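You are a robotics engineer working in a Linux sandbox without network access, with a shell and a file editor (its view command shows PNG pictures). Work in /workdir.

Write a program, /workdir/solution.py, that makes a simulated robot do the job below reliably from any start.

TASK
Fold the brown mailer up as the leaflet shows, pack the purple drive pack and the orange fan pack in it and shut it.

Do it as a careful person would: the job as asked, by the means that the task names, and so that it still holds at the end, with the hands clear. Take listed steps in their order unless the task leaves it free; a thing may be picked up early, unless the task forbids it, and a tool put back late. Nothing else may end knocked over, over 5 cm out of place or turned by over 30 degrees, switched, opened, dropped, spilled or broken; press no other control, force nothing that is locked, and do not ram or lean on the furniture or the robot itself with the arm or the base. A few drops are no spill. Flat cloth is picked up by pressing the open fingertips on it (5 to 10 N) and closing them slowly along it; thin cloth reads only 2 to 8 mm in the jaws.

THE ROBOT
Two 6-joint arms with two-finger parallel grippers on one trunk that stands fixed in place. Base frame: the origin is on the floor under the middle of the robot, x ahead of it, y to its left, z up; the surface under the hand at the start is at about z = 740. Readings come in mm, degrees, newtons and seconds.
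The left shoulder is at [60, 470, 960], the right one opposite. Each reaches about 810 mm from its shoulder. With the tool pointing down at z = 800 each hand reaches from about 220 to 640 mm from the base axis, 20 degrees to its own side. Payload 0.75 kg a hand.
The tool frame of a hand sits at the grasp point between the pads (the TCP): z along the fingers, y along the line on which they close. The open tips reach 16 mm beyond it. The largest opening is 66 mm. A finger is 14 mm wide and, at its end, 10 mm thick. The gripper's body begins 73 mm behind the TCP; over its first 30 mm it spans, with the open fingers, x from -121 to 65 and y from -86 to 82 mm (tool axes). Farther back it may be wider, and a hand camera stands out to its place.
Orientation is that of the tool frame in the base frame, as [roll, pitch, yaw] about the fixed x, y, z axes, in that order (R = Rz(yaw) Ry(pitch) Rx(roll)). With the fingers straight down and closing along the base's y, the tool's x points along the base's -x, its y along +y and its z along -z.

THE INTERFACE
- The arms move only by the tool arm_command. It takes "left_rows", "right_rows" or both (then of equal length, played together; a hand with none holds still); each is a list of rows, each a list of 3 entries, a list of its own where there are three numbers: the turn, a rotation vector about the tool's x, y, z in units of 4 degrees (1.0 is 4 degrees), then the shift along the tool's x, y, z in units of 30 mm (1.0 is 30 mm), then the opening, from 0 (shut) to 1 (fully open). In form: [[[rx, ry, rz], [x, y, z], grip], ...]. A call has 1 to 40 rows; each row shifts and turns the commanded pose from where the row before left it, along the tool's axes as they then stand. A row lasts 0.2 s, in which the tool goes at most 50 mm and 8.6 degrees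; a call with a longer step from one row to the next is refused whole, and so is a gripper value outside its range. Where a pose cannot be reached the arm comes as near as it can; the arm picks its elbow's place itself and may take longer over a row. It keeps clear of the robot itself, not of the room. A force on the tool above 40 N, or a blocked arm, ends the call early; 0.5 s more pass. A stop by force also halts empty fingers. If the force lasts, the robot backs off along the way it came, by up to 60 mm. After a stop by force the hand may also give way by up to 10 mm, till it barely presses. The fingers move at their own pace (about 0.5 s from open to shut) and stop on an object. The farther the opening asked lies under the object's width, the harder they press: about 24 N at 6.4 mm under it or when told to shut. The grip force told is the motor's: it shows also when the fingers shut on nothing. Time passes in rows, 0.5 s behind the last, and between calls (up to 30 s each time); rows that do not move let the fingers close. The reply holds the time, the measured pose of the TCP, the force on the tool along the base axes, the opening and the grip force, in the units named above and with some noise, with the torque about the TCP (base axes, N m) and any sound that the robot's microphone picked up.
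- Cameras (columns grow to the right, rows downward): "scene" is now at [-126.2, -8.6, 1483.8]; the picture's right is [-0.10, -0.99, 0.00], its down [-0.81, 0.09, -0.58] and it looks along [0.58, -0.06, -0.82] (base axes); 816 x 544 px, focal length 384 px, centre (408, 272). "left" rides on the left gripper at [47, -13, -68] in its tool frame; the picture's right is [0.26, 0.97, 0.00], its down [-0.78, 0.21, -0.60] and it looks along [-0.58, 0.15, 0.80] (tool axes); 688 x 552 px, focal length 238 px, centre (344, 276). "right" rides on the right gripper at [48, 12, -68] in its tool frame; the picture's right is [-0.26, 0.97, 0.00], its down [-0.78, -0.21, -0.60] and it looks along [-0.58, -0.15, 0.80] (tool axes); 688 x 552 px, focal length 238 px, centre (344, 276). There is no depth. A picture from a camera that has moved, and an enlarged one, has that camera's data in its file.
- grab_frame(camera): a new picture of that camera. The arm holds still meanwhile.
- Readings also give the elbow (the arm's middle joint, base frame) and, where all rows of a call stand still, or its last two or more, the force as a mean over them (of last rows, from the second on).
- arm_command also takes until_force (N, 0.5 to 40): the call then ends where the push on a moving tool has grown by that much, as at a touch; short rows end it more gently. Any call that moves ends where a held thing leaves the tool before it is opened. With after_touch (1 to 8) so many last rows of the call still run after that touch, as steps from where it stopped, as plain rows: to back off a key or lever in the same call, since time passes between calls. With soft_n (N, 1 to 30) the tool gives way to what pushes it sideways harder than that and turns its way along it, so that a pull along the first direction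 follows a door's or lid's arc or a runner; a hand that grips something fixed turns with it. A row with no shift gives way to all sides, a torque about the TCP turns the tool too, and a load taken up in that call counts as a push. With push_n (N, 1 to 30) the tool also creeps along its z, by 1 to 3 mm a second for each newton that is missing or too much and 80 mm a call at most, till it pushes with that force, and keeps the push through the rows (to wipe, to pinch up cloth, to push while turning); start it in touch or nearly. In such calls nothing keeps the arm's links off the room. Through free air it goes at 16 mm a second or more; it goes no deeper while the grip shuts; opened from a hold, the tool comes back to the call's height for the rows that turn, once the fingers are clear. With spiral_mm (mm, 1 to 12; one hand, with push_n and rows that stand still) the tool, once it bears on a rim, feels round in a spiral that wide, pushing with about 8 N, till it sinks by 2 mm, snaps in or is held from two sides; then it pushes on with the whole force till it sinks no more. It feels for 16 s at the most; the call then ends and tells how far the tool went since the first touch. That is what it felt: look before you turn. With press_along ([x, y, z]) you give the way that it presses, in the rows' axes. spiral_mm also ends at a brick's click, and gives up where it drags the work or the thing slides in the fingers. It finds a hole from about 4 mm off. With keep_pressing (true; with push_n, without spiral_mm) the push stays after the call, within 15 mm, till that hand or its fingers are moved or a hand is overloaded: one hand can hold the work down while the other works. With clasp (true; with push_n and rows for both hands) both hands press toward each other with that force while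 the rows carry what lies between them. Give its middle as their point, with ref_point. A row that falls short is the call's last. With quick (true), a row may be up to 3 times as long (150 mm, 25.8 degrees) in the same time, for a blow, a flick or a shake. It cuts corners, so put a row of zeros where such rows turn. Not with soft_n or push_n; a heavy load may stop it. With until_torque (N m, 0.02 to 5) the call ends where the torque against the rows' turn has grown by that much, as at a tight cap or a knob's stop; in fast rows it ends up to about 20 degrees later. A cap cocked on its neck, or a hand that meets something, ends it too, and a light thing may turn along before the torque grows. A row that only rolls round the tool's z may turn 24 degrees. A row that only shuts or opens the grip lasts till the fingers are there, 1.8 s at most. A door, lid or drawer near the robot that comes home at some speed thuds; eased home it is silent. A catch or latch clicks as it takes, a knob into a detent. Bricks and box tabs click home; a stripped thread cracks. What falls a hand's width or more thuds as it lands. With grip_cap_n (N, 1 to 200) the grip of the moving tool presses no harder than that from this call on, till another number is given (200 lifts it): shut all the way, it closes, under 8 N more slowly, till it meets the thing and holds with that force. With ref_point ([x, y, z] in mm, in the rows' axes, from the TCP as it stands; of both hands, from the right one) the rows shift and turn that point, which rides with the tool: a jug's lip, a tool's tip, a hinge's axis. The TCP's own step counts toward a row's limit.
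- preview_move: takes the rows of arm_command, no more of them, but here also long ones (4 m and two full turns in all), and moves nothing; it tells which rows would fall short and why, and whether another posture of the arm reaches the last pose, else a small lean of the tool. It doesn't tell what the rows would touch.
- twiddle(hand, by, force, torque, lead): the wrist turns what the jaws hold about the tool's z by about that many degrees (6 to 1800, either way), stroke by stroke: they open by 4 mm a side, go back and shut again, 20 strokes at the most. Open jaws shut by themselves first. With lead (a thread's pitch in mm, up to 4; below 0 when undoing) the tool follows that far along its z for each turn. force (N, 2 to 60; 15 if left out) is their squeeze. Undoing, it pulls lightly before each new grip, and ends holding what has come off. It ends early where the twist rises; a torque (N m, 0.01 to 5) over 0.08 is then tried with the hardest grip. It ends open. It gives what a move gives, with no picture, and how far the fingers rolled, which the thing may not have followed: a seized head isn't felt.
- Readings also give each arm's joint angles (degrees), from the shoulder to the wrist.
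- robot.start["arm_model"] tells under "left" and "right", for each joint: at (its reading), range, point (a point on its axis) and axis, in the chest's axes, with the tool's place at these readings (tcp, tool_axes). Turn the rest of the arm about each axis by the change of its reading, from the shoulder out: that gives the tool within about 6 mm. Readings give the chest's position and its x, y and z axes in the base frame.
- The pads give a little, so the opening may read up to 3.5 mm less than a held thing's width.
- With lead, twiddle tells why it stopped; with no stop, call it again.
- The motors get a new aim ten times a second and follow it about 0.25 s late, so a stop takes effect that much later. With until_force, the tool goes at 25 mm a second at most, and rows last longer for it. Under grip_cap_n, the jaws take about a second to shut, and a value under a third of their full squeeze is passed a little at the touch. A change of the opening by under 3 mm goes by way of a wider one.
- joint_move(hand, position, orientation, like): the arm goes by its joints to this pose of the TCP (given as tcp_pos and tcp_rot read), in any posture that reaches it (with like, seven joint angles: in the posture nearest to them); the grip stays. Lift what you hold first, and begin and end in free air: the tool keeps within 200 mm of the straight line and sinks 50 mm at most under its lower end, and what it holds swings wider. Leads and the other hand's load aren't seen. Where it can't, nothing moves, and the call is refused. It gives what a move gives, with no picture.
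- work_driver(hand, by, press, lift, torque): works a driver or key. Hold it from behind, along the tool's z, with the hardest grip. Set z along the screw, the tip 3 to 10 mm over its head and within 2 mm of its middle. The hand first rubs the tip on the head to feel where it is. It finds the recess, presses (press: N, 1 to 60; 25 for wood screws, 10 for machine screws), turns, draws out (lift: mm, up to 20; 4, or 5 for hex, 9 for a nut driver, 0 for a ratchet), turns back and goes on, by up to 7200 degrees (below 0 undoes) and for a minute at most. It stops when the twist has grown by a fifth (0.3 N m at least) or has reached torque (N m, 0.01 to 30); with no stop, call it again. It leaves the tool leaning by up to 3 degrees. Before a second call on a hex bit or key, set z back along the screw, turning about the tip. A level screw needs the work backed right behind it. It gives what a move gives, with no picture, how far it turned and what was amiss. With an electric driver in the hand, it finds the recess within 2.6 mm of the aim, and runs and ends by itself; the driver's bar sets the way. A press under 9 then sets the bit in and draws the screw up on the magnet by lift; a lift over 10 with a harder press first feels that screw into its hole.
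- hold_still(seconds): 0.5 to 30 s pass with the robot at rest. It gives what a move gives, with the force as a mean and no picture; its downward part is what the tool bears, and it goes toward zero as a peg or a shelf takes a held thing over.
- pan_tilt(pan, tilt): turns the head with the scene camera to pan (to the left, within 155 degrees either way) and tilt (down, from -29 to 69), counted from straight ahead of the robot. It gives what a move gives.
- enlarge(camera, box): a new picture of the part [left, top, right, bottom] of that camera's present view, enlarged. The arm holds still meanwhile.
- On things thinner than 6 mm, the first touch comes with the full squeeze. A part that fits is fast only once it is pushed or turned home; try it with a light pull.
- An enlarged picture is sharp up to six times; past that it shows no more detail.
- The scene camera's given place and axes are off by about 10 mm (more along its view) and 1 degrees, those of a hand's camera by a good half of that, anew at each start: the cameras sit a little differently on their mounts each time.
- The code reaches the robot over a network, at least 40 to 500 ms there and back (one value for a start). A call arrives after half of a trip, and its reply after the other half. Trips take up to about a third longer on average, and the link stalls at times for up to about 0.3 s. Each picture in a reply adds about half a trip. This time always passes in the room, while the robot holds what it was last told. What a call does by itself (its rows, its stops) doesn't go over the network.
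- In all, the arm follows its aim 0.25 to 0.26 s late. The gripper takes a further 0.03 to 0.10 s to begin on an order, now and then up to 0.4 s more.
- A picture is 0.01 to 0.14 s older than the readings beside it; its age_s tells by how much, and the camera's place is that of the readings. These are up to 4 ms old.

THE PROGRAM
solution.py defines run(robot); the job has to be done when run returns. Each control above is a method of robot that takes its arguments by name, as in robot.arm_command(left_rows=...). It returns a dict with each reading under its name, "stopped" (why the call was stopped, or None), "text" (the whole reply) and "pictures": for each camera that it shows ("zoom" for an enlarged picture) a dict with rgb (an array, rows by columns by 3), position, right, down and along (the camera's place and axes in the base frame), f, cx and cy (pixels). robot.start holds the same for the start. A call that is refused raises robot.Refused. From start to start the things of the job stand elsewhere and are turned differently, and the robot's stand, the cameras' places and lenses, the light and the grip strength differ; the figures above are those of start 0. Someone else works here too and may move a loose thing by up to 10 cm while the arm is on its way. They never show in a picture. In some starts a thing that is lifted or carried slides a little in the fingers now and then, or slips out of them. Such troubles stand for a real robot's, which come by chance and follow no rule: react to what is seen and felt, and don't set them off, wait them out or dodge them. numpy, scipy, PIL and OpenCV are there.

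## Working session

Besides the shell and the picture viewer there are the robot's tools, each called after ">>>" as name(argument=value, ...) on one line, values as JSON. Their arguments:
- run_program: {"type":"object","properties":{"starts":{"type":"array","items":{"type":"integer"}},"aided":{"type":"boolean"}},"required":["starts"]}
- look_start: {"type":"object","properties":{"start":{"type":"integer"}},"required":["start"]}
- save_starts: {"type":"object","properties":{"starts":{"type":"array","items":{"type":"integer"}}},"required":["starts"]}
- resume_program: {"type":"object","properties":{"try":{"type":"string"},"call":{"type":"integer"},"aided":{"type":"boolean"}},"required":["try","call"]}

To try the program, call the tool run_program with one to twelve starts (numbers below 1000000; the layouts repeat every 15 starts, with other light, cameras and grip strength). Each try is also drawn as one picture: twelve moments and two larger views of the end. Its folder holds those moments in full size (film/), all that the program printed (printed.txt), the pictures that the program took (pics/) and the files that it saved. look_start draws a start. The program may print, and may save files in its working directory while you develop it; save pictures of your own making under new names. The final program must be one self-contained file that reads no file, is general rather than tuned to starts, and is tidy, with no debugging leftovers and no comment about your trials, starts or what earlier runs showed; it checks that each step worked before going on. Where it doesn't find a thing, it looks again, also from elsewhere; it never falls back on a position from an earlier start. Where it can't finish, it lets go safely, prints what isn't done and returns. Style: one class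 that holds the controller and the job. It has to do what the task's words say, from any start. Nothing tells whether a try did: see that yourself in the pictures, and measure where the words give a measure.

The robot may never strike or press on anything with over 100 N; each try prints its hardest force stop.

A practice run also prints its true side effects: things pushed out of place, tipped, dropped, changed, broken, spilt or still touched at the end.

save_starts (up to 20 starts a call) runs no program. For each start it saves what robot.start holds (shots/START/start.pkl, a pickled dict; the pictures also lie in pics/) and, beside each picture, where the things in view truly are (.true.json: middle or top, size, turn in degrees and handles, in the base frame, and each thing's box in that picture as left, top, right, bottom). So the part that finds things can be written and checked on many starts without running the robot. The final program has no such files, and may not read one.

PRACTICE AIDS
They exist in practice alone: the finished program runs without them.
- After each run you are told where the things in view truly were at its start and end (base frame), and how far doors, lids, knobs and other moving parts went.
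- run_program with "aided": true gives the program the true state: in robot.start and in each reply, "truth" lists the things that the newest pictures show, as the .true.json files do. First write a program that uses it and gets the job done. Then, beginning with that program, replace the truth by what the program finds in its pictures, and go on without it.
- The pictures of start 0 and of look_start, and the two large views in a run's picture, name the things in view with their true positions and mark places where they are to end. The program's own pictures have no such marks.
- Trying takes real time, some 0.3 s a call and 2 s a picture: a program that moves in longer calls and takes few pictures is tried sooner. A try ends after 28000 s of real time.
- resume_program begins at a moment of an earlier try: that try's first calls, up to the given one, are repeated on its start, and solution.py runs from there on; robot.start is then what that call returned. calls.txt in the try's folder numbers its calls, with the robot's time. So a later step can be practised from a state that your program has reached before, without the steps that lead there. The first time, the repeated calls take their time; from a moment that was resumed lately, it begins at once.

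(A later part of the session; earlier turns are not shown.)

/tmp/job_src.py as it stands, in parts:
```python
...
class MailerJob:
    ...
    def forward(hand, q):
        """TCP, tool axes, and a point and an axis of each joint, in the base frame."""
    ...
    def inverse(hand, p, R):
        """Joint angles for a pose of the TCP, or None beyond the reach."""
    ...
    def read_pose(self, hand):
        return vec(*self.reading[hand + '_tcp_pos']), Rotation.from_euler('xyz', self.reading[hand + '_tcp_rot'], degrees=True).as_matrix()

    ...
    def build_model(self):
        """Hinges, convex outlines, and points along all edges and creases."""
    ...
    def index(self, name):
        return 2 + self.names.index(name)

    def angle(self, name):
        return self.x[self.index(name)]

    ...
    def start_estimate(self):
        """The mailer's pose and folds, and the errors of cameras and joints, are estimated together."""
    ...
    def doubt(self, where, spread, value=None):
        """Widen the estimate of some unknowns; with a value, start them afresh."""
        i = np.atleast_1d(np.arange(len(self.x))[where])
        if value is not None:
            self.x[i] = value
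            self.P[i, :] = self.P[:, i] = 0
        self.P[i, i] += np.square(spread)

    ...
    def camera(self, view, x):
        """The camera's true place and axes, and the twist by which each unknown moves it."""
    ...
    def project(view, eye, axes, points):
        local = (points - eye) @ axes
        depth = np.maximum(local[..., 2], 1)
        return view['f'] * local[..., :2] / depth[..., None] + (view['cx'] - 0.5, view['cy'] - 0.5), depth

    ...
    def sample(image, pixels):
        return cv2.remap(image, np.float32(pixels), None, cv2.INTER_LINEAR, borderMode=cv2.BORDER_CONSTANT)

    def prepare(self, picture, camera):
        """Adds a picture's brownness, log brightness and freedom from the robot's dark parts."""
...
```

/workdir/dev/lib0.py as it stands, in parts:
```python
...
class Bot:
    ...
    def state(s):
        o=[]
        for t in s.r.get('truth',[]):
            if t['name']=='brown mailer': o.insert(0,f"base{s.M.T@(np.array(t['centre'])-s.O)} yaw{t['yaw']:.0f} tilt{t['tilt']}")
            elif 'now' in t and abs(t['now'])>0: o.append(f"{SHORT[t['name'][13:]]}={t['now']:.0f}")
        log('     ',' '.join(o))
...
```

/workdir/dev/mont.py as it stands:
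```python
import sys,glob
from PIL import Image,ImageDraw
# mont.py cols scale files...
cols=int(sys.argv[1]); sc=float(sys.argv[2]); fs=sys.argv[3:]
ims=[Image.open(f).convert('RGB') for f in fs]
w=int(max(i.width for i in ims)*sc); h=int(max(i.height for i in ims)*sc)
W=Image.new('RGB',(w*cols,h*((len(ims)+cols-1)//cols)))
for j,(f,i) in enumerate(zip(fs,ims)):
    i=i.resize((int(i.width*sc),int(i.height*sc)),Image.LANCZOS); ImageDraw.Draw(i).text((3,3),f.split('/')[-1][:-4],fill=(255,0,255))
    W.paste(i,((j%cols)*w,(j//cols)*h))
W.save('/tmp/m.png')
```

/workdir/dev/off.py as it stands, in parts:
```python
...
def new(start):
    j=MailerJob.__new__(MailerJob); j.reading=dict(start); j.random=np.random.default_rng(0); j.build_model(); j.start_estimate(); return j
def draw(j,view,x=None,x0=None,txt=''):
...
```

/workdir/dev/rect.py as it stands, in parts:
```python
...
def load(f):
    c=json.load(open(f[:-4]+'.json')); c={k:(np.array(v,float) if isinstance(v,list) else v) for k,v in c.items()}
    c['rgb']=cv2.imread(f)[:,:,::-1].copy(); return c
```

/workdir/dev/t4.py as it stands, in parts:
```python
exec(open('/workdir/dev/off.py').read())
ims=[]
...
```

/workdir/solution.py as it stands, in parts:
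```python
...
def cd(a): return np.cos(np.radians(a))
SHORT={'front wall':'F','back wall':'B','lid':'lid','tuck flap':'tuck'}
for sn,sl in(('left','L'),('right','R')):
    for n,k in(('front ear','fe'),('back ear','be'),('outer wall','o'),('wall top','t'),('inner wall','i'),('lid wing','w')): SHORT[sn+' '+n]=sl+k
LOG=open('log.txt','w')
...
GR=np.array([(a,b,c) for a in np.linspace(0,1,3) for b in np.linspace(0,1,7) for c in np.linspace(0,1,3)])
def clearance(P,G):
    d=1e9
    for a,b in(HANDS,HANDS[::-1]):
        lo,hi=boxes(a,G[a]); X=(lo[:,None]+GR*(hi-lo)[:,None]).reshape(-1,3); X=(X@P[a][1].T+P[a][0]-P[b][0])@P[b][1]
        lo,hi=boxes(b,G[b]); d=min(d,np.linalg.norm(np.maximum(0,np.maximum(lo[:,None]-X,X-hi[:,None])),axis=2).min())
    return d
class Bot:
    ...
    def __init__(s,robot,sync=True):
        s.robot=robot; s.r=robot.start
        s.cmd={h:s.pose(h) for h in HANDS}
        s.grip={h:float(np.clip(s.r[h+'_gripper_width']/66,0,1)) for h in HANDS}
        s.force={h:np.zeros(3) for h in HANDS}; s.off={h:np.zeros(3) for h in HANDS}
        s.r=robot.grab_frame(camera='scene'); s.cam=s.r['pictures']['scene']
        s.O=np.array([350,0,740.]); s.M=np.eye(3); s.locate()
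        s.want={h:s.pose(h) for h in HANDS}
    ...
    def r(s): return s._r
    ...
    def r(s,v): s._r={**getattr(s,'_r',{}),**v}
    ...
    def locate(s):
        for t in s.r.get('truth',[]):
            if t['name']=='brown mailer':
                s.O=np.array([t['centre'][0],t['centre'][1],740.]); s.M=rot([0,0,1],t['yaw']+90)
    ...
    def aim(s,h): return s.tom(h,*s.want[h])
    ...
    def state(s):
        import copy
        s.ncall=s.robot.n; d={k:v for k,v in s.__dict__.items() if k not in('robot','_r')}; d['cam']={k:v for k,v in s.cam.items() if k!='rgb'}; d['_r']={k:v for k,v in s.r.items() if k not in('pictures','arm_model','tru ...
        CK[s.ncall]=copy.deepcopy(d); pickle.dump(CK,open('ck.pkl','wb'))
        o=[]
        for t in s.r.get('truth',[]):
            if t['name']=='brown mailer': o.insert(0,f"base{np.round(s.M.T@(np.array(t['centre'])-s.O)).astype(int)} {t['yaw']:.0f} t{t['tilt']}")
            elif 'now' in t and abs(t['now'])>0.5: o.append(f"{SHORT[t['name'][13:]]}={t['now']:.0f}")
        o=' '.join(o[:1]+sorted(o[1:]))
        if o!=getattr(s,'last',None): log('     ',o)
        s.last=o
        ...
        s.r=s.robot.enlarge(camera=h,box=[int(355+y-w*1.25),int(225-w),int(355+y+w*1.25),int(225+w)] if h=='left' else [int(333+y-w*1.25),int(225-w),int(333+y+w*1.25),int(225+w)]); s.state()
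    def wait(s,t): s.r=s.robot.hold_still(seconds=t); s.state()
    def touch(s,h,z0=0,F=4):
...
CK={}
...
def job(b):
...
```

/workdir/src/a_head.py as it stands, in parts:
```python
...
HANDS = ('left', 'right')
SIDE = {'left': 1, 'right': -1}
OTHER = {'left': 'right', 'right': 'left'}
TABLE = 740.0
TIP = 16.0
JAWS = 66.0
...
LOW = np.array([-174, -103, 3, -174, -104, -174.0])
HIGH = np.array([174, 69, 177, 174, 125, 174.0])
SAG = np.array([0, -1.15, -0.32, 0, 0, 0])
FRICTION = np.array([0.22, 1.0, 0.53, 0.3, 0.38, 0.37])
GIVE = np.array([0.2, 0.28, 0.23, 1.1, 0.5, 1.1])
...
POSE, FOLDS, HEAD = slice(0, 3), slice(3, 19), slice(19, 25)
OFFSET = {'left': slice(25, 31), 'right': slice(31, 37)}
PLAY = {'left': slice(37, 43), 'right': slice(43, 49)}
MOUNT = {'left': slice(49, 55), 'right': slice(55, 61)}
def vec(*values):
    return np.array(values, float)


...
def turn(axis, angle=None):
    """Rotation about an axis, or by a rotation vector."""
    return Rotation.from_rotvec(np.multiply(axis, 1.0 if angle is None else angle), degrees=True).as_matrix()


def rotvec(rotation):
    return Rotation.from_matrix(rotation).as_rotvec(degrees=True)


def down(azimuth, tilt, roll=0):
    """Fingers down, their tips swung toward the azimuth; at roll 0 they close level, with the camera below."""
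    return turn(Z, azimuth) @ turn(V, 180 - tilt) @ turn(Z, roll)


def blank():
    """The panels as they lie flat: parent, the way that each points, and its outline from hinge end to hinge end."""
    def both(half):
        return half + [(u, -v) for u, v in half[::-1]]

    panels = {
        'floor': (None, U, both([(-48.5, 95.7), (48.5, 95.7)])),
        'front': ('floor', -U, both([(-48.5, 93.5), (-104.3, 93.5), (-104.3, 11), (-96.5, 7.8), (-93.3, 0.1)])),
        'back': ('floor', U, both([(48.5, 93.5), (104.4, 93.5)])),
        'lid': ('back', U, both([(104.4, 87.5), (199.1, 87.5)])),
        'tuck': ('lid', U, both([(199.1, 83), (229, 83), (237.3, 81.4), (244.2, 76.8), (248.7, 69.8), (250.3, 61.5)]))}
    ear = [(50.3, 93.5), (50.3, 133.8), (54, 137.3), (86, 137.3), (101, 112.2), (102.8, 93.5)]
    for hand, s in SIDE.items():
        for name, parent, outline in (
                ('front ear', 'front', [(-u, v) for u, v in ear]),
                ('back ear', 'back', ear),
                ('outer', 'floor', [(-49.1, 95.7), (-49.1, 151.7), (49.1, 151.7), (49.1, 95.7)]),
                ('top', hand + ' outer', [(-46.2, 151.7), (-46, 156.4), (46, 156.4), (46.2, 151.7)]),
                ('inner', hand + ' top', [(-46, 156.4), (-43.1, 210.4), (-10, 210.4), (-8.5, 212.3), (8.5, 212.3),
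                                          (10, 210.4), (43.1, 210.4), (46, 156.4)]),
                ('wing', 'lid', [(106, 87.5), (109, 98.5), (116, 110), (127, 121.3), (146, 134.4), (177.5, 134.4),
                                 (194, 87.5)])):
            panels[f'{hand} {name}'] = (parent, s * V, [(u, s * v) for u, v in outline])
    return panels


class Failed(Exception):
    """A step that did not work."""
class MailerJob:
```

View /tmp/m.png

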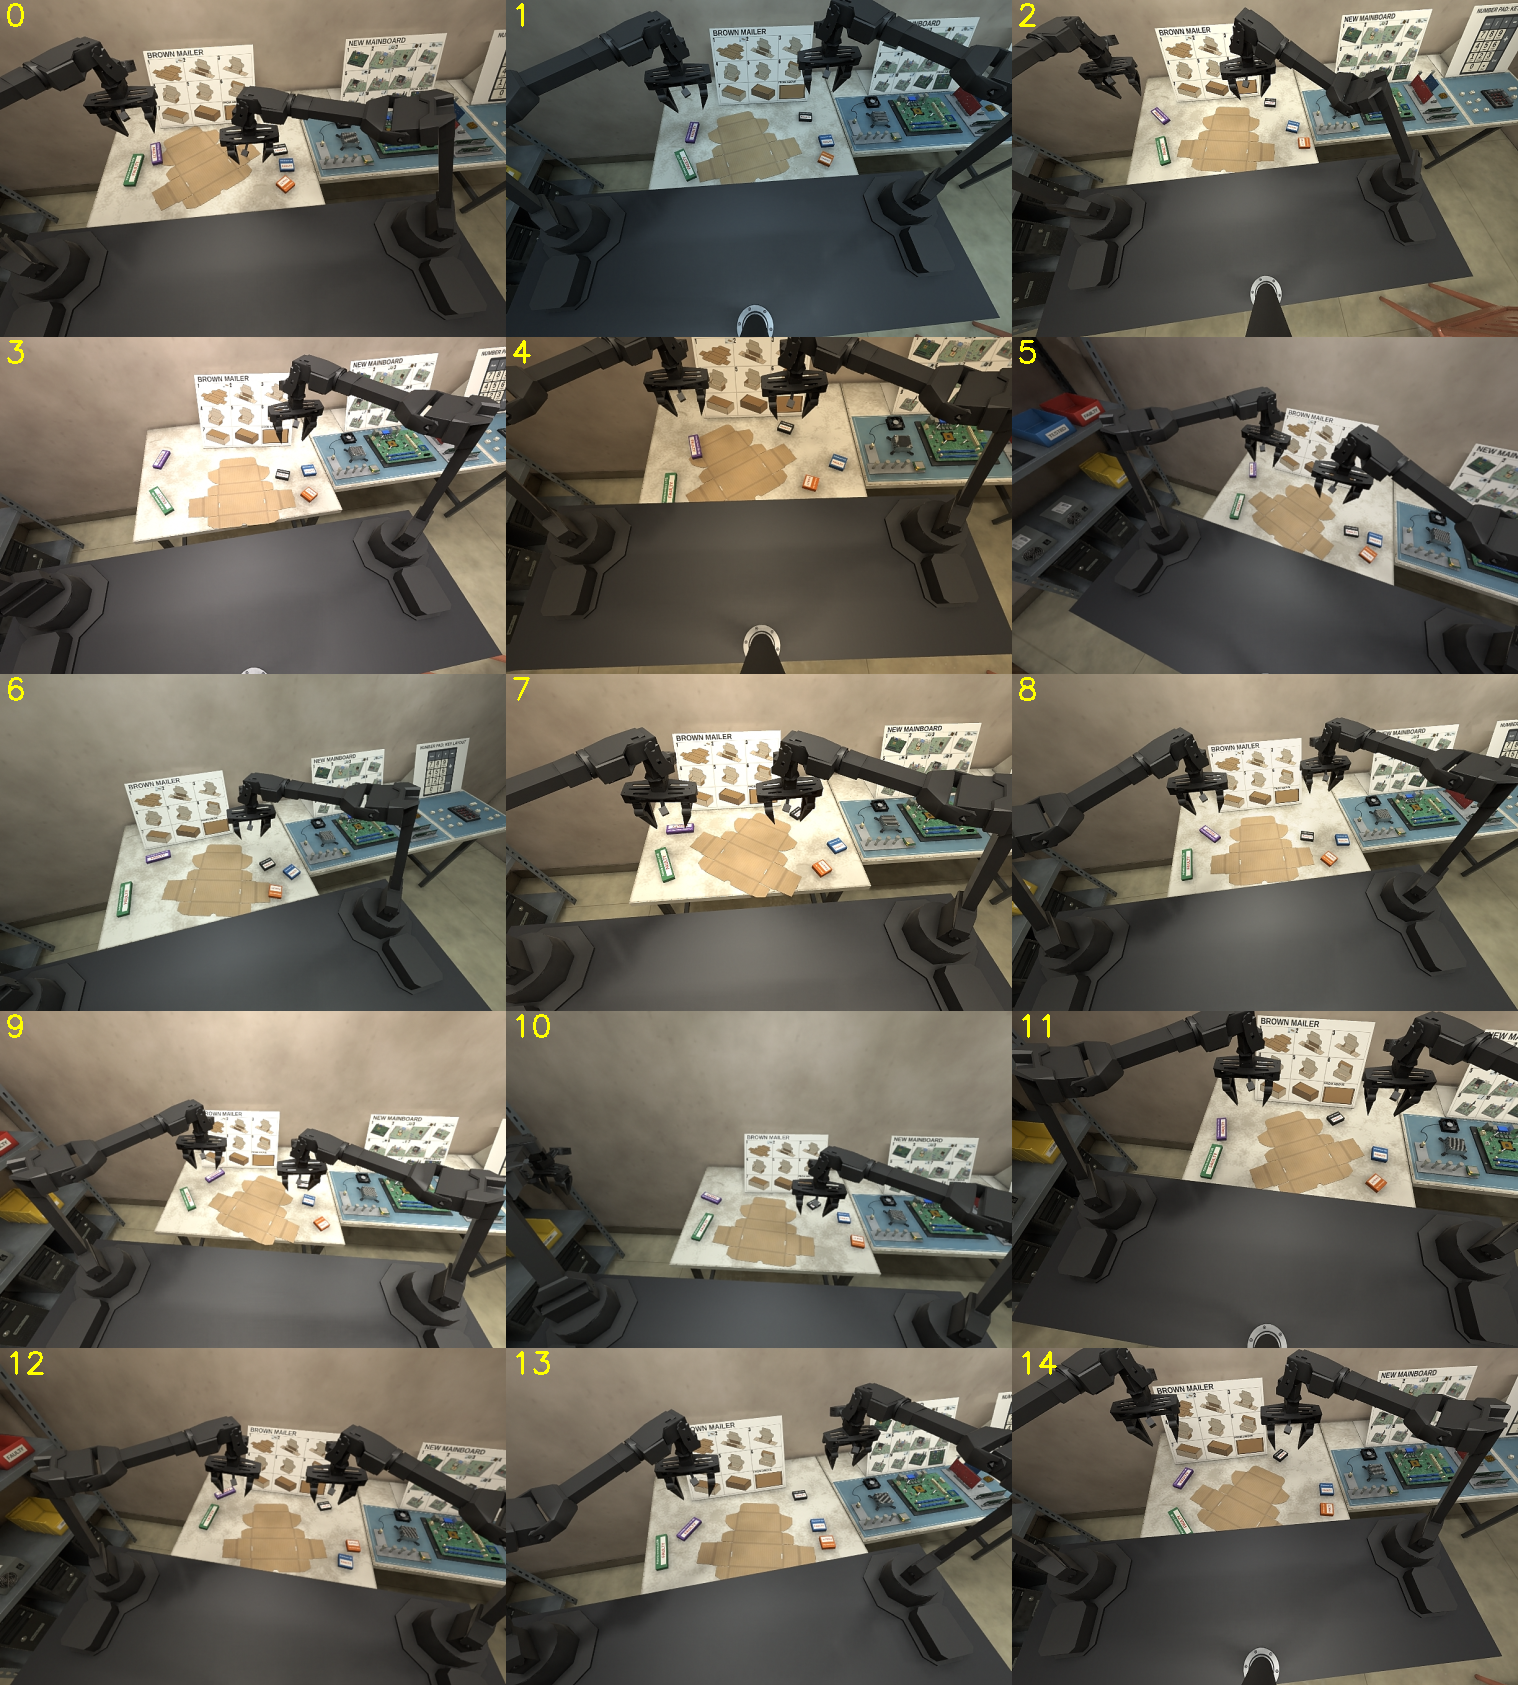

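```bash
cd /workdir; cat >> src/a_head.py <<'E'
    """Sees, moves and does the job."""

    def __init__(self, robot):
        self.robot = robot
        self.reading = dict(robot.start)
        self.random = np.random.default_rng(0)
        self.sent, self.aim, self.load, self.grip = {}, {}, {}, {}
        self.build_model()
        self.start_estimate()
        self.take_readings()
        for hand in HANDS:
            self.grip[hand] = min(self.reading[hand + '_gripper_width'], JAWS)
E
cat > src/e_find.py <<'E'

    def picture(self, camera, middle=None, radius=None):
        """A new picture; of the part round a point (base frame) if one is given."""
        if middle is None:
            return self.prepare(self.call('grab_frame', camera=camera)['pictures'][camera], camera)
        whole = self.whole_scene if camera == 'scene' else self.picture(camera)
        height, width = whole['rgb'].shape[:2]
        pixel, depth = self.project(whole, *self.camera(whole, self.x)[:2], middle)
        half = min(whole['f'] * radius / depth, height / 2) * vec(width / height, 1)
        pixel = np.clip(pixel, half, (width, height) - half)
        box = [int(round(k)) for k in (*(pixel - half), *(pixel + half))]
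        return self.prepare(self.call('enlarge', camera=camera, box=box)['pictures']['zoom'], camera)

    def view_of_mailer(self, camera):
        if camera in HANDS:
            self.doubt(PLAY[camera], (0.15, 0.2, 0.2, 0.3, 0.3, 0.4), 0)
            return self.picture(camera)
        origin, axes = self.frame()
        return self.picture(camera, origin + axes @ vec(60, 0, 20), 190)

    def look(self, camera):
        """Brings the estimate up to date with one picture; tells how well the model fitted."""
        return self.fit(self.view_of_mailer(camera))

    def top_view(self, view, image, xs, ys, height):
        points = np.dstack([*np.meshgrid(xs, ys), np.full((len(ys), len(xs)), TABLE + height)])
        return self.sample(image, self.project(view, *self.camera(view, self.x)[:2], points)[0])

    def match_blank(self, view):
        """Lays the flat outline on the picture in all poses; returns the best one and its score."""
        xs, ys = np.arange(-100, 950, 3.0), np.arange(-690, 690, 3.0)
        layers = self.top_view(view, view['layers'], xs, ys, 1)
        free = layers[..., 2] > 0.9
        bench = free & (np.abs(xs - 450) < 200) & (np.abs(ys) < 330)[:, None]
        levels = np.percentile(layers[..., 0][bench], (20, 90)) if bench.any() else (0, 1)
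        brown = np.float32(np.clip((layers[..., 0] - np.mean(levels)) / 0.12, -1, 1) * free)
        best = -1, None
        for yaw in range(-180, 180, 3):
            shape = np.zeros((191, 191), np.float32)
            for _, _, outline in self.panels.values():
                cv2.fillPoly(shape, [np.int32(np.rint(np.array(outline) @ turn(Z, yaw)[:2, :2].T / 3 + 95))], 1)
            shape = 2 * shape - cv2.dilate(shape, np.ones((17, 17)))
            _, score, _, (i, j) = cv2.minMaxLoc(cv2.matchTemplate(brown, shape / np.abs(shape).sum(), cv2.TM_CCORR))
            if score > best[0]:
                best = score, (xs[i + 95], ys[j + 95], yaw)
        return best

    def find_blank(self):
        for head in (None, (0, 50), (20, 50), (-20, 50)):
            if head:
                self.call('pan_tilt', pan=head[0], tilt=head[1])
            self.whole_scene = self.picture('scene')
            score, pose = self.match_blank(self.whole_scene)
            if score > 0.45:
                self.doubt(POSE, (20, 20, 4), pose)
                if self.fit(self.whole_scene) > 0.5 and self.look('scene') > 0.5:
                    return
        raise Failed('the flat mailer was not found')

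    def fit_fingertips(self, view):
        """Fixes a hand camera on its mount by the upper corners of the open fingertips."""
        hand = view['camera']
        own = MOUNT[hand]

        def corners(error):
            eye, axes = self.mounts[hand]
            half = self.reading[hand + '_gripper_width'] / 2
            return self.project(view, eye + axes @ error[:3], axes @ turn(error[3:]),
                                np.array([(8.7, -half, TIP), (8.7, half, TIP)]))[0]

        light = view['layers'][..., 1]
        dark = cv2.morphologyEx(np.uint8(light < np.percentile(light, 95) - 1.0), cv2.MORPH_OPEN, np.ones((2, 2)))
        parts = cv2.connectedComponents(dark)[1]
        expected, seen = corners(self.x[own]), []
        for pixel, inward in zip(expected, (1, -1)):
            rows, columns = np.nonzero(np.isin(parts, [k for k in np.unique(parts[-1]) if k]))
            points = np.c_[columns, rows]
            points = points[(np.abs(points - pixel) < (65, 55)).all(1)]
            if len(points) < 50:
                return False
            lead = points @ (0.6 * inward, -1)
            seen.append(points[lead > lead.max() - 1].mean(0) + (0.3 * inward - 0.5, -0.8))
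        H = np.zeros((4, len(self.x)))
        H[:, own] = np.transpose([(corners(self.x[own] + step) - expected).ravel() for step in np.eye(6)])
        miss, spread = (seen - expected).ravel(), H @ self.P @ H.T + np.eye(4)
        if miss @ np.linalg.solve(spread, miss) > 30:
            return False
        gain = self.P @ H.T @ np.linalg.inv(spread)
        self.x, self.P = self.x + gain @ miss, self.P - gain @ H @ self.P
        return True
E
cat > src/f_move.py <<'E'

    # ---------------------------------------------------------------- moving

    def call(self, name, **arguments):
        reply = getattr(self.robot, name)(**arguments)
        self.reading.update(reply)
        return reply

    def take_readings(self):
        """Both hands aim at where they stand, as they do after a stop."""
        for hand in HANDS:
            self.sent[hand], self.aim[hand], self.load[hand] = self.read_pose(hand), self.joints(hand), np.zeros(3)

    def frame(self):
        return vec(*self.x[:2], TABLE), turn(Z, self.x[2])

    def error(self, hand):
        return self.x[OFFSET[hand]] + self.x[PLAY[hand]]

    def pose_at(self, hand, q):
        """The fingertips' true place and axes at these joint readings."""
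        origin, axes = self.frame()
        p, R = self.forward(hand, q + self.error(hand))[:2]
        return (p + TIP * R[:, 2] - origin) @ axes, axes.T @ R

    def tip(self, hand):
        return self.pose_at(hand, self.joints(hand))[0]

    def aimed(self, hand):
        return self.pose_at(hand, self.aim[hand])

    def solve(self, hand, p, R):
        """The joint readings that put the fingertips there, or None."""
        origin, axes = self.frame()
        q = self.inverse(hand, origin + axes @ (p - TIP * R[:, 2]), axes @ R)
        if q is not None and (q - self.error(hand) > LOW).all() and (q - self.error(hand) < HIGH).all():
            return q - self.error(hand)
        return None

    @staticmethod
    def body(hand, grip):
        """The hand as boxes in its tool frame: lower and upper corners."""
        y, w = -13 * SIDE[hand], grip / 2
        boxes = [(-22, 27, -80, 80, -98, -73), (-42, 18, -23, 23, -135, -95), (-121, -70, -22, 22, -138, -95),
                 (-75, -40, -22, 22, -135, -112), (25, 64, y - 13, y + 13, -92, -68), (-30, 30, -30, 30, -230, -135)]
        for x, y, low, high in ((8, 11, -2, 16), (14, 16, -20, -2), (21, 22, -38, -20), (28, 27, -73, -38)):
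            boxes += [(-x, x, w, w + y, low, high), (-x, x, -w - y, -w, low, high)]
        return vec(*boxes)[:, ::2], vec(*boxes)[:, 1::2]

    def body_points(self, hand, grip):
        low, high = self.body(hand, grip)
        grid = np.mgrid[0:1:3j, 0:1:7j, 0:1:3j].reshape(3, -1).T
        return (low[:, None] + grid * (high - low)[:, None]).reshape(-1, 3)

    def clearance(self, joints, grips):
        """The gap between the two hands."""
        poses = {hand: self.forward(hand, joints[hand] + self.error(hand))[:2] for hand in HANDS}
        gap = np.inf
        if np.linalg.norm(poses['left'][0] - poses['right'][0]) < 400:
            for hand, other in OTHER.items():
                points = self.body_points(hand, grips[hand]) @ poses[hand][1].T + poses[hand][0]
                points = (points - poses[other][0]) @ poses[other][1]
                low, high = self.body(other, grips[other])
                outside = np.maximum(0, np.maximum(low[:, None] - points, points - high[:, None]))
                gap = min(gap, np.linalg.norm(outside, axis=2).min())
        return gap

    def move(self, paths, pace=20.0, least=1):
        """Takes each hand through its list of (place, axes, opening, push); what is None or left out stays."""
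        axes = self.frame()[1]
        now = {hand: [*self.aimed(hand), self.grip[hand], self.load[hand] @ axes] for hand in paths}
        tracks = {hand: [] for hand in paths}
        for k in range(max(map(len, paths.values()))):
            goals, count = {}, least
            for hand, path in paths.items():
                given = (*path[min(k, len(path) - 1)], None, None, None)
                goals[hand] = [old if new is None else np.array(new, float) for old, new in zip(now[hand], given)]
                count = max(count, np.linalg.norm(goals[hand][0] - now[hand][0]) / pace,
                            np.linalg.norm(rotvec(now[hand][1].T @ goals[hand][1])) / min(6.5, 2 + pace / 2))
            count = int(np.ceil(count))
            for hand, (p, R, grip, push) in goals.items():
                p0, R0, grip0, push0 = now[hand]
                for t in np.arange(1, count + 1) / count:
                    q = self.solve(hand, p0 + t * (p - p0), R0 @ turn(t * rotvec(R0.T @ R)))
                    if q is None:
                        raise Failed(f'the {hand} hand cannot reach {np.round(p)}')
                    tracks[hand].append((q, grip0 + t * (grip - grip0), axes @ (push0 + t * (push - push0))))
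            now = goals
        self.play(tracks)

    def go(self, hand, *path, pace=20.0, least=1):
        self.move({hand: path}, pace, least)

    def play(self, tracks):
        """Sends tracks of (joints, opening, push), leading the soft joints by what weight, friction and push take."""
        steps = len(next(iter(tracks.values())))
        gap = self.clearance(self.aim, self.grip)
        for k in range(steps):
            joints = {**self.aim, **{hand: track[k][0] for hand, track in tracks.items()}}
            if self.clearance(joints, {**self.grip, **{hand: track[k][1] for hand, track in tracks.items()}}) < min(2, gap):
                raise Failed('the hands would meet')
        rows = {hand + '_rows': [] for hand in tracks}
        for hand, track in tracks.items():
            last, sliding = self.joints(hand), np.zeros(6)
            for k, (q, grip, push) in enumerate(track + 2 * track[-1:]):
                sliding = np.clip(sliding + (q - last) / 0.08, -1, 1) * (k <= steps)
                last = q
                p, R, points, axes = self.forward(hand, q)
                torques = np.cross(axes, p + TIP * R[:, 2] - points) @ push / 1000
                p, R = self.forward(hand, q + SAG + FRICTION * sliding + GIVE * torques)[:2]
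                p0, R0 = self.sent[hand]
                spin, shift = rotvec(R0.T @ R), (p - p0) @ R0
                spin *= 8.5 / max(np.linalg.norm(spin), 8.5)
                shift *= 49 / max(np.linalg.norm(shift), 49)
                rows[hand + '_rows'].append([list(spin / 4), list(shift / 30), float(np.clip(grip / JAWS, 0, 1))])
                self.sent[hand] = p0 + R0 @ shift, R0 @ turn(spin)
            self.aim[hand], self.grip[hand], self.load[hand] = track[-1]
        for k in range(0, steps + 2, 40):
            stopped = self.call('arm_command', **{name: part[k:k + 40] for name, part in rows.items()})['stopped']
            if stopped:
                self.take_readings()
                raise Failed(f'a hand was stopped ({stopped})')

    def travel(self, hand, p, R, grip=None, over=120):
        """Up to a height, across by the joints, and down to a pose."""
        p, (p0, R0) = vec(*p), self.aimed(hand)
        grip = self.grip[hand] if grip is None else grip
        ends = [self.solve(hand, place + max(0, over - place[2]) * Z, axes) for place, axes in ((p0, R0), (p, R))]
        if ends[0] is None or ends[1] is None:
            raise Failed(f'the {hand} hand cannot reach {np.round(p)}')
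        if p0[2] < over:
            self.go(hand, (vec(*p0[:2], over), None, None, (0, 0, 0)), pace=30)
        first, last = (self.pose_at(hand, q)[0] for q in ends)
        count = int(max(np.abs(ends[1] - ends[0]).sum() / 9, np.abs(ends[1] - ends[0]).max() / 6, np.linalg.norm(last - first) / 35)) + 2
        track = []
        for t in np.arange(1, count + 1) / count:
            q = ends[0] + t * (ends[1] - ends[0])
            straight = self.solve(hand, first + t * (last - first), self.pose_at(hand, q)[1])
            track.append((q if straight is None else straight, grip, np.zeros(3)))
        self.play({hand: track})
        if p[2] < over:
            self.go(hand, (p,), pace=25)

    def park(self, hand, over=120):
        """Out of the head camera's way, beside the work."""
        origin, axes = self.frame()
        self.travel(hand, (vec(330, 390 * SIDE[hand], 980) - origin) @ axes, axes.T @ down(0, 0), over=over)
E
cat > src/g_job.py <<'E'

    # ---------------------------------------------------------------- the job

    def survey(self):
        """Finds the blank, and learns each arm's and camera's errors by looking at it from several sides."""
        for hand in HANDS:
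            self.park(hand)
        self.find_blank()
        for hand, s in SIDE.items():
            ahead = self.frame()[1].T
            fixed, good = False, 0
            for place, azimuth, tilt in (((40, 40, 110), 0, 0), ((70, 90, 90), -90, 30), ((60, 20, 90), -140, 10),
                                         ((110, 70, 80), -20, 30), ((10, 130, 70), -60, 0)):
                self.travel(hand, vec(*place) * (1, s, 1), ahead @ down(s * azimuth, tilt), JAWS, over=70)
                view = self.view_of_mailer(hand)
                fixed = fixed or self.fit_fingertips(view)
                good += self.fit(view) > 0.6
            if not fixed or good < 3:
                raise Failed(f'the {hand} camera could not be matched to the mailer')
            self.park(hand)
        self.look('scene')
E
cat > dev/harness.py <<'E'


# ======================================================================== dev harness
import pickle, copy, base64, traceback, time
np.set_printoptions(precision=1, suppress=True, linewidth=160)
LOG = open('log.txt', 'w')
def log(*a): print(*a, file=LOG, flush=True)
SHORT = {'front wall': 'front', 'back wall': 'back', 'lid': 'lid', 'tuck flap': 'tuck'}
for sn in HANDS:
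    for n, k in (('front ear', 'front ear'), ('back ear', 'back ear'), ('outer wall', 'outer'), ('wall top', 'top'), ('inner wall', 'inner'), ('lid wing', 'wing')): SHORT[sn + ' ' + n] = sn + ' ' + k
def abbr(n): return {'front': 'F', 'back': 'B'}.get(n, n if ' ' not in n else n[0].upper() + ''.join(w[0] for w in n.split()[1:]))
class Dev(MailerJob):
    n = 0; CK = {}; verbose = True; T = {}; last = None; nv = 0; VIEWS = []
    def call(self, name, **a):
        Dev.n += 1; r = super().call(name, **a)
        for l in r['text'].split('\n'):
            if any(w in l for w in ('sound', 'heard', 'short', 'click', 'thud')): log('   !!', Dev.n, l[:150])
        if r['stopped']: log('   !! stop', Dev.n, r['stopped'][:150])
        if name in ('grab_frame', 'enlarge'):
            for t in r.get('truth', []): Dev.T[t['name']] = t
        return r
    def truth(self):
        o = []; A = {}
        for t in self.reading.get('truth', []):
            if t['name'] == 'brown mailer':
                o.append(f"base{np.round((vec(*t['centre']) - self.frame()[0]) @ self.frame()[1]).astype(int)} {(t['yaw'] + 90 - self.x[2] + 180) % 360 - 180:.0f}" + (f" tilt{t['tilt']}" if t['tilt'] else ''))
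            elif 'now' in t and t['name'][13:] in SHORT: A[SHORT[t['name'][13:]]] = t['now']
        self.A = {**getattr(self, 'A', {}), **A}
        return ' '.join(o + [f'{abbr(n)}={A[n]:.0f}' for n in self.names if abs(A.get(n, 0)) > 1])
    def tell(self, hs=()):
        o = f'#{Dev.n}'
        for h in hs:
            p = self.aimed(h)[0]
            o += f" {h[0]}{np.round(p).astype(int)} e{self.tip(h) - p} F{np.round(vec(*self.reading[h + '_contact_force']) @ self.frame()[1]).astype(int)} w{self.reading[h + '_gripper_width']:.1f}"
        t = self.truth()
        log(o, '|', t if t != Dev.last else ''); Dev.last = t
    def play(self, tracks):
        try: super().play(tracks)
        finally:
            if self.verbose and not getattr(self, 'quiet', 0): self.tell(tracks)
    def travel(self, *a, **k):
        self.quiet = getattr(self, 'quiet', 0) + 1
        try: super().travel(*a, **k)
        finally: self.quiet -= 1
    def clearance(self, *a):
        c = super().clearance(*a)
        if c < 8 and c < getattr(self, 'minc', 99) - 1: self.minc = c; log('   clearance', round(c, 1), 'at', Dev.n)
        return c
    def fit(self, view, commit=True):
        x0, P0 = self.x.copy(), self.P.copy(); s = super().fit(view, commit)
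        if commit:
            t = self.truth(); Dev.last = t
            est = ' '.join(f'{abbr(n)}={self.angle(n):.0f}' for n in self.names[1:] if abs(self.angle(n)) > 2 and abs(self.angle(n) - self.A.get(n, 0)) > 3)
            log(f"#{Dev.n} v{Dev.nv} {view['camera']} {s:.2f} pose{self.x[:3]} d{self.x[:3] - x0[:3]} | {t}", '| EST ' + est if est else '')
            cv2.imwrite(f'v{Dev.nv:03d}.jpg', view['rgb'][:, :, ::-1], [1, 97])
            Dev.VIEWS.append(dict({k: v for k, v in view.items() if k not in ('rgb', 'layers')}, i=Dev.nv, x0=x0, P0=P0, x=self.x.copy(), A=dict(self.A), mounts=self.mounts, aim=dict(self.aim), grip=dict(self.grip)))
            pickle.dump(Dev.VIEWS, open('views.pkl', 'wb')); Dev.nv += 1
        return s
    def zoom(self, p=(20, 0, 30), r=150):
        o, M = self.frame(); self.picture('scene', o + M @ vec(*p), r); self.tell()
    def see(self, h): self.picture(h); self.tell()
    def wait(self, t): self.call('hold_still', seconds=t); self.tell()
    def cheat(self):
        self.truth()
        for n, a in self.A.items(): self.doubt(self.index(n), 1, a)
    def mark(self, name):
        d = {k: v for k, v in self.__dict__.items() if k in ('x', 'P', 'sent', 'aim', 'load', 'grip', 'mounts', 'A', 'packs', 'others', 'done', 'whole_scene', 'edge')}
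        if 'whole_scene' in d: d['whole_scene'] = {k: (v if k != 'rgb' else v.shape) for k, v in d['whole_scene'].items() if k != 'layers'}
        d['reading'] = {k: v for k, v in self.reading.items() if k not in ('pictures', 'arm_model', 'truth', 'text')}
        Dev.CK[name] = (Dev.n, copy.deepcopy(d)); pickle.dump(Dev.CK, open('ck.pkl', 'wb')); log(f'== {name} call {Dev.n} t={self.reading["time"]:.0f}')
def run(robot):
    if 'RESUME' in globals():
        j = Dev.__new__(Dev); j.robot = robot; j.random = np.random.default_rng(0); j.build_model()
        sig = lambda r: np.r_[r['left_tcp_pos'], r['right_tcp_pos'], r['time']]
        Dev.n, d = min(pickle.loads(base64.b64decode(RESUME)), key=lambda c: 0)
        j.__dict__.update(d); j.reading.update(robot.start)
        j.whole_scene['rgb'] = np.zeros(j.whole_scene['rgb'], 'u1')
    else: j = Dev(robot)
    try: job(j)
    except Failed as e: log('FAILED', e); print('FAILED', e); j.zoom()
    except Exception: log(traceback.format_exc()); print('CRASH')
E
cat > dev/mk2.sh <<'E'
# mk2.sh [RUNDIR MARK] < job   -> dev solution.py
cd /workdir; cat src/[a-y]*.py dev/harness.py > solution.py; cat >> solution.py
if [ -n "$1" ]; then python3 -c "
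import pickle,base64,sys,glob
d=sorted(glob.glob('runs/$1*'))[-1]; c=pickle.load(open(d+'/ck.pkl','rb'))['$2']; print('resume',d,'call',c[0],file=sys.stderr)
print('RESUME=',repr(base64.b64encode(pickle.dumps([c])).decode()))" >> solution.py; fi
python3 -c "import ast;ast.parse(open('solution.py').read())"
E
python3 - <<'E'
import re
p='/workdir/dev/off.py'; s=open(p).read()
s=s.replace("j=MailerJob.__new__(MailerJob); j.reading=dict(start); j.random=np.random.default_rng(0); j.build_model(); j.start_estimate(); return j","return MailerJob(type('R',(),dict(start=start)))")
open(p,'w').write(s)
E
cat > dev/t5.py <<'E'
exec(open('/workdir/dev/off.py').read())
import json
for s in range(15):
    S=pickle.load(open(f'/workdir/shots/{s}/start.pkl','rb')); j=new(S); v=j.prepare(S['pictures']['scene'],'scene')
    t=[t for t in json.load(open(f'/workdir/shots/{s}/pics/000_scene.true.json'))['things'] if t['name']=='brown mailer'][0]
    t0=time.time(); sc,p=j.match_blank(v); j.doubt(POSE,(20,20,4),p); f=j.fit(v)
    ok=[j.fit_fingertips(j.prepare(S['pictures'][h],h)) for h in HANDS]
    print(s,f'{sc:.2f} {f:.2f} {time.time()-t0:.1f}s',j.x[:3]-(*t['centre'][:2],t['yaw']+90),ok,j.x[49:52],j.x[55:58])
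E
python3 dev/t5.py
```

```text
0 0.86 0.90 0.9s [-0.1 -6.3 -0.6] [True, False] [-1.4 -0.7 -3.3] [0. 0. 0.]
1 0.92 0.87 0.9s [9.4 8.  0.1] [True, True] [ 0.7 -0.3 -7. ] [ 1.5  0.5 -0.3]
2 0.94 0.93 0.9s [-3.8 -5.5 -0.1] [True, True] [ 4.9  2.3 -0.3] [ 1.  -3.8  3.1]
3 0.85 0.92 0.9s [-3.2  4.2  0.2] [False, True] [0. 0. 0.] [-5.9 -1.9  0.5]
4 0.75 0.72 0.9s [-8.4 11.5  0.7] [True, True] [ 5.2  1.6 -1.5] [ 4.1 -0.4 -6.9]
5 0.90 0.87 0.9s [ 7.6 -1.9  0.3] [False, True] [0. 0. 0.] [-7.  -1.3  2.3]
6 0.91 0.88 0.9s [ 0.9  3.1 -0.6] [False, True] [0. 0. 0.] [ 0.5 -1.8 -5.2]
7 0.86 0.87 0.9s [-3.4 14.2  1. ] [True, True] [5.5 0.5 1.6] [-0.2  2.2 -7.7]
8 0.93 0.92 0.9s [-5.5 -0.6 -0.2] [True, True] [10.2 -1.4 17.2] [ 4.7 -1.7 -1. ]
9 0.81 0.82 0.9s [ -0.1 -11.   -0.9] [True, True] [ 1.  -1.6  2.6] [-0.3 -5.4 30.4]
10 0.93 0.87 0.9s [14.8 -1.3  0.1] [False, True] [0. 0. 0.] [ 5.1 -1.   8.2]
11 0.93 0.90 0.9s [ 8.7  3.7 -0.1] [True, True] [ 0.3 -0.3 -3.5] [-4.1  1.3 -2.9]
12 0.89 0.88 0.9s [10.4  0.9  0.7] [True, True] [ 2.7 -2.1 10.3] [  1.5   2.6 -13.9]
13 0.81 0.72 0.7s [17.9 -5.7  0. ] [True, True] [-4.6  3.7  9.1] [11.6 -3.   3.1]
14 0.73 0.69 0.8s [ 5.6 10.3  0.8] [True, True] [ 6.3 -3.1  5.3] [-3.9  0.9 -7.2]
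```

```bash
cd /workdir; cat > dev/last.sh <<'E'
# last.sh START [cols scale firstPic]   (T=lines, W=width)
R=$(ls -d /workdir/runs/*_start$1 | tail -1); basename $R; cat $R/log.txt | cut -c1-${W:-220} | tail -${T:-200}; python3 2>/dev/null /workdir/dev/mont.py ${2:-3} ${3:-.6} $(ls $R/pics/*.png | tail -n ${4:-6})
E
bash dev/mk2.sh <<'E'
def job(j):
    j.survey(); j.mark('survey')
    for h,s in SIDE.items():
        log(h,'off',j.error(h),'mount',j.x[MOUNT[h]])
        for p,R in (((0,40*s),down(0,0)),((120,60*s),down(-60*s,0)),((0,150*s),down(-90*s,20))):
            j.travel(h,(*p,15),R,0,over=40); j.look(h); j.verbose=False
            o=[]
            for F in (0,4,8,15):
                j.go(h,((*p,2),None,None,(0,0,-F)),pace=3); o.append(j.tip(h)-(*p,2))
            j.verbose=True; log('touch',h,*o)
        j.park(h)
E
```

```text
(no output)
```

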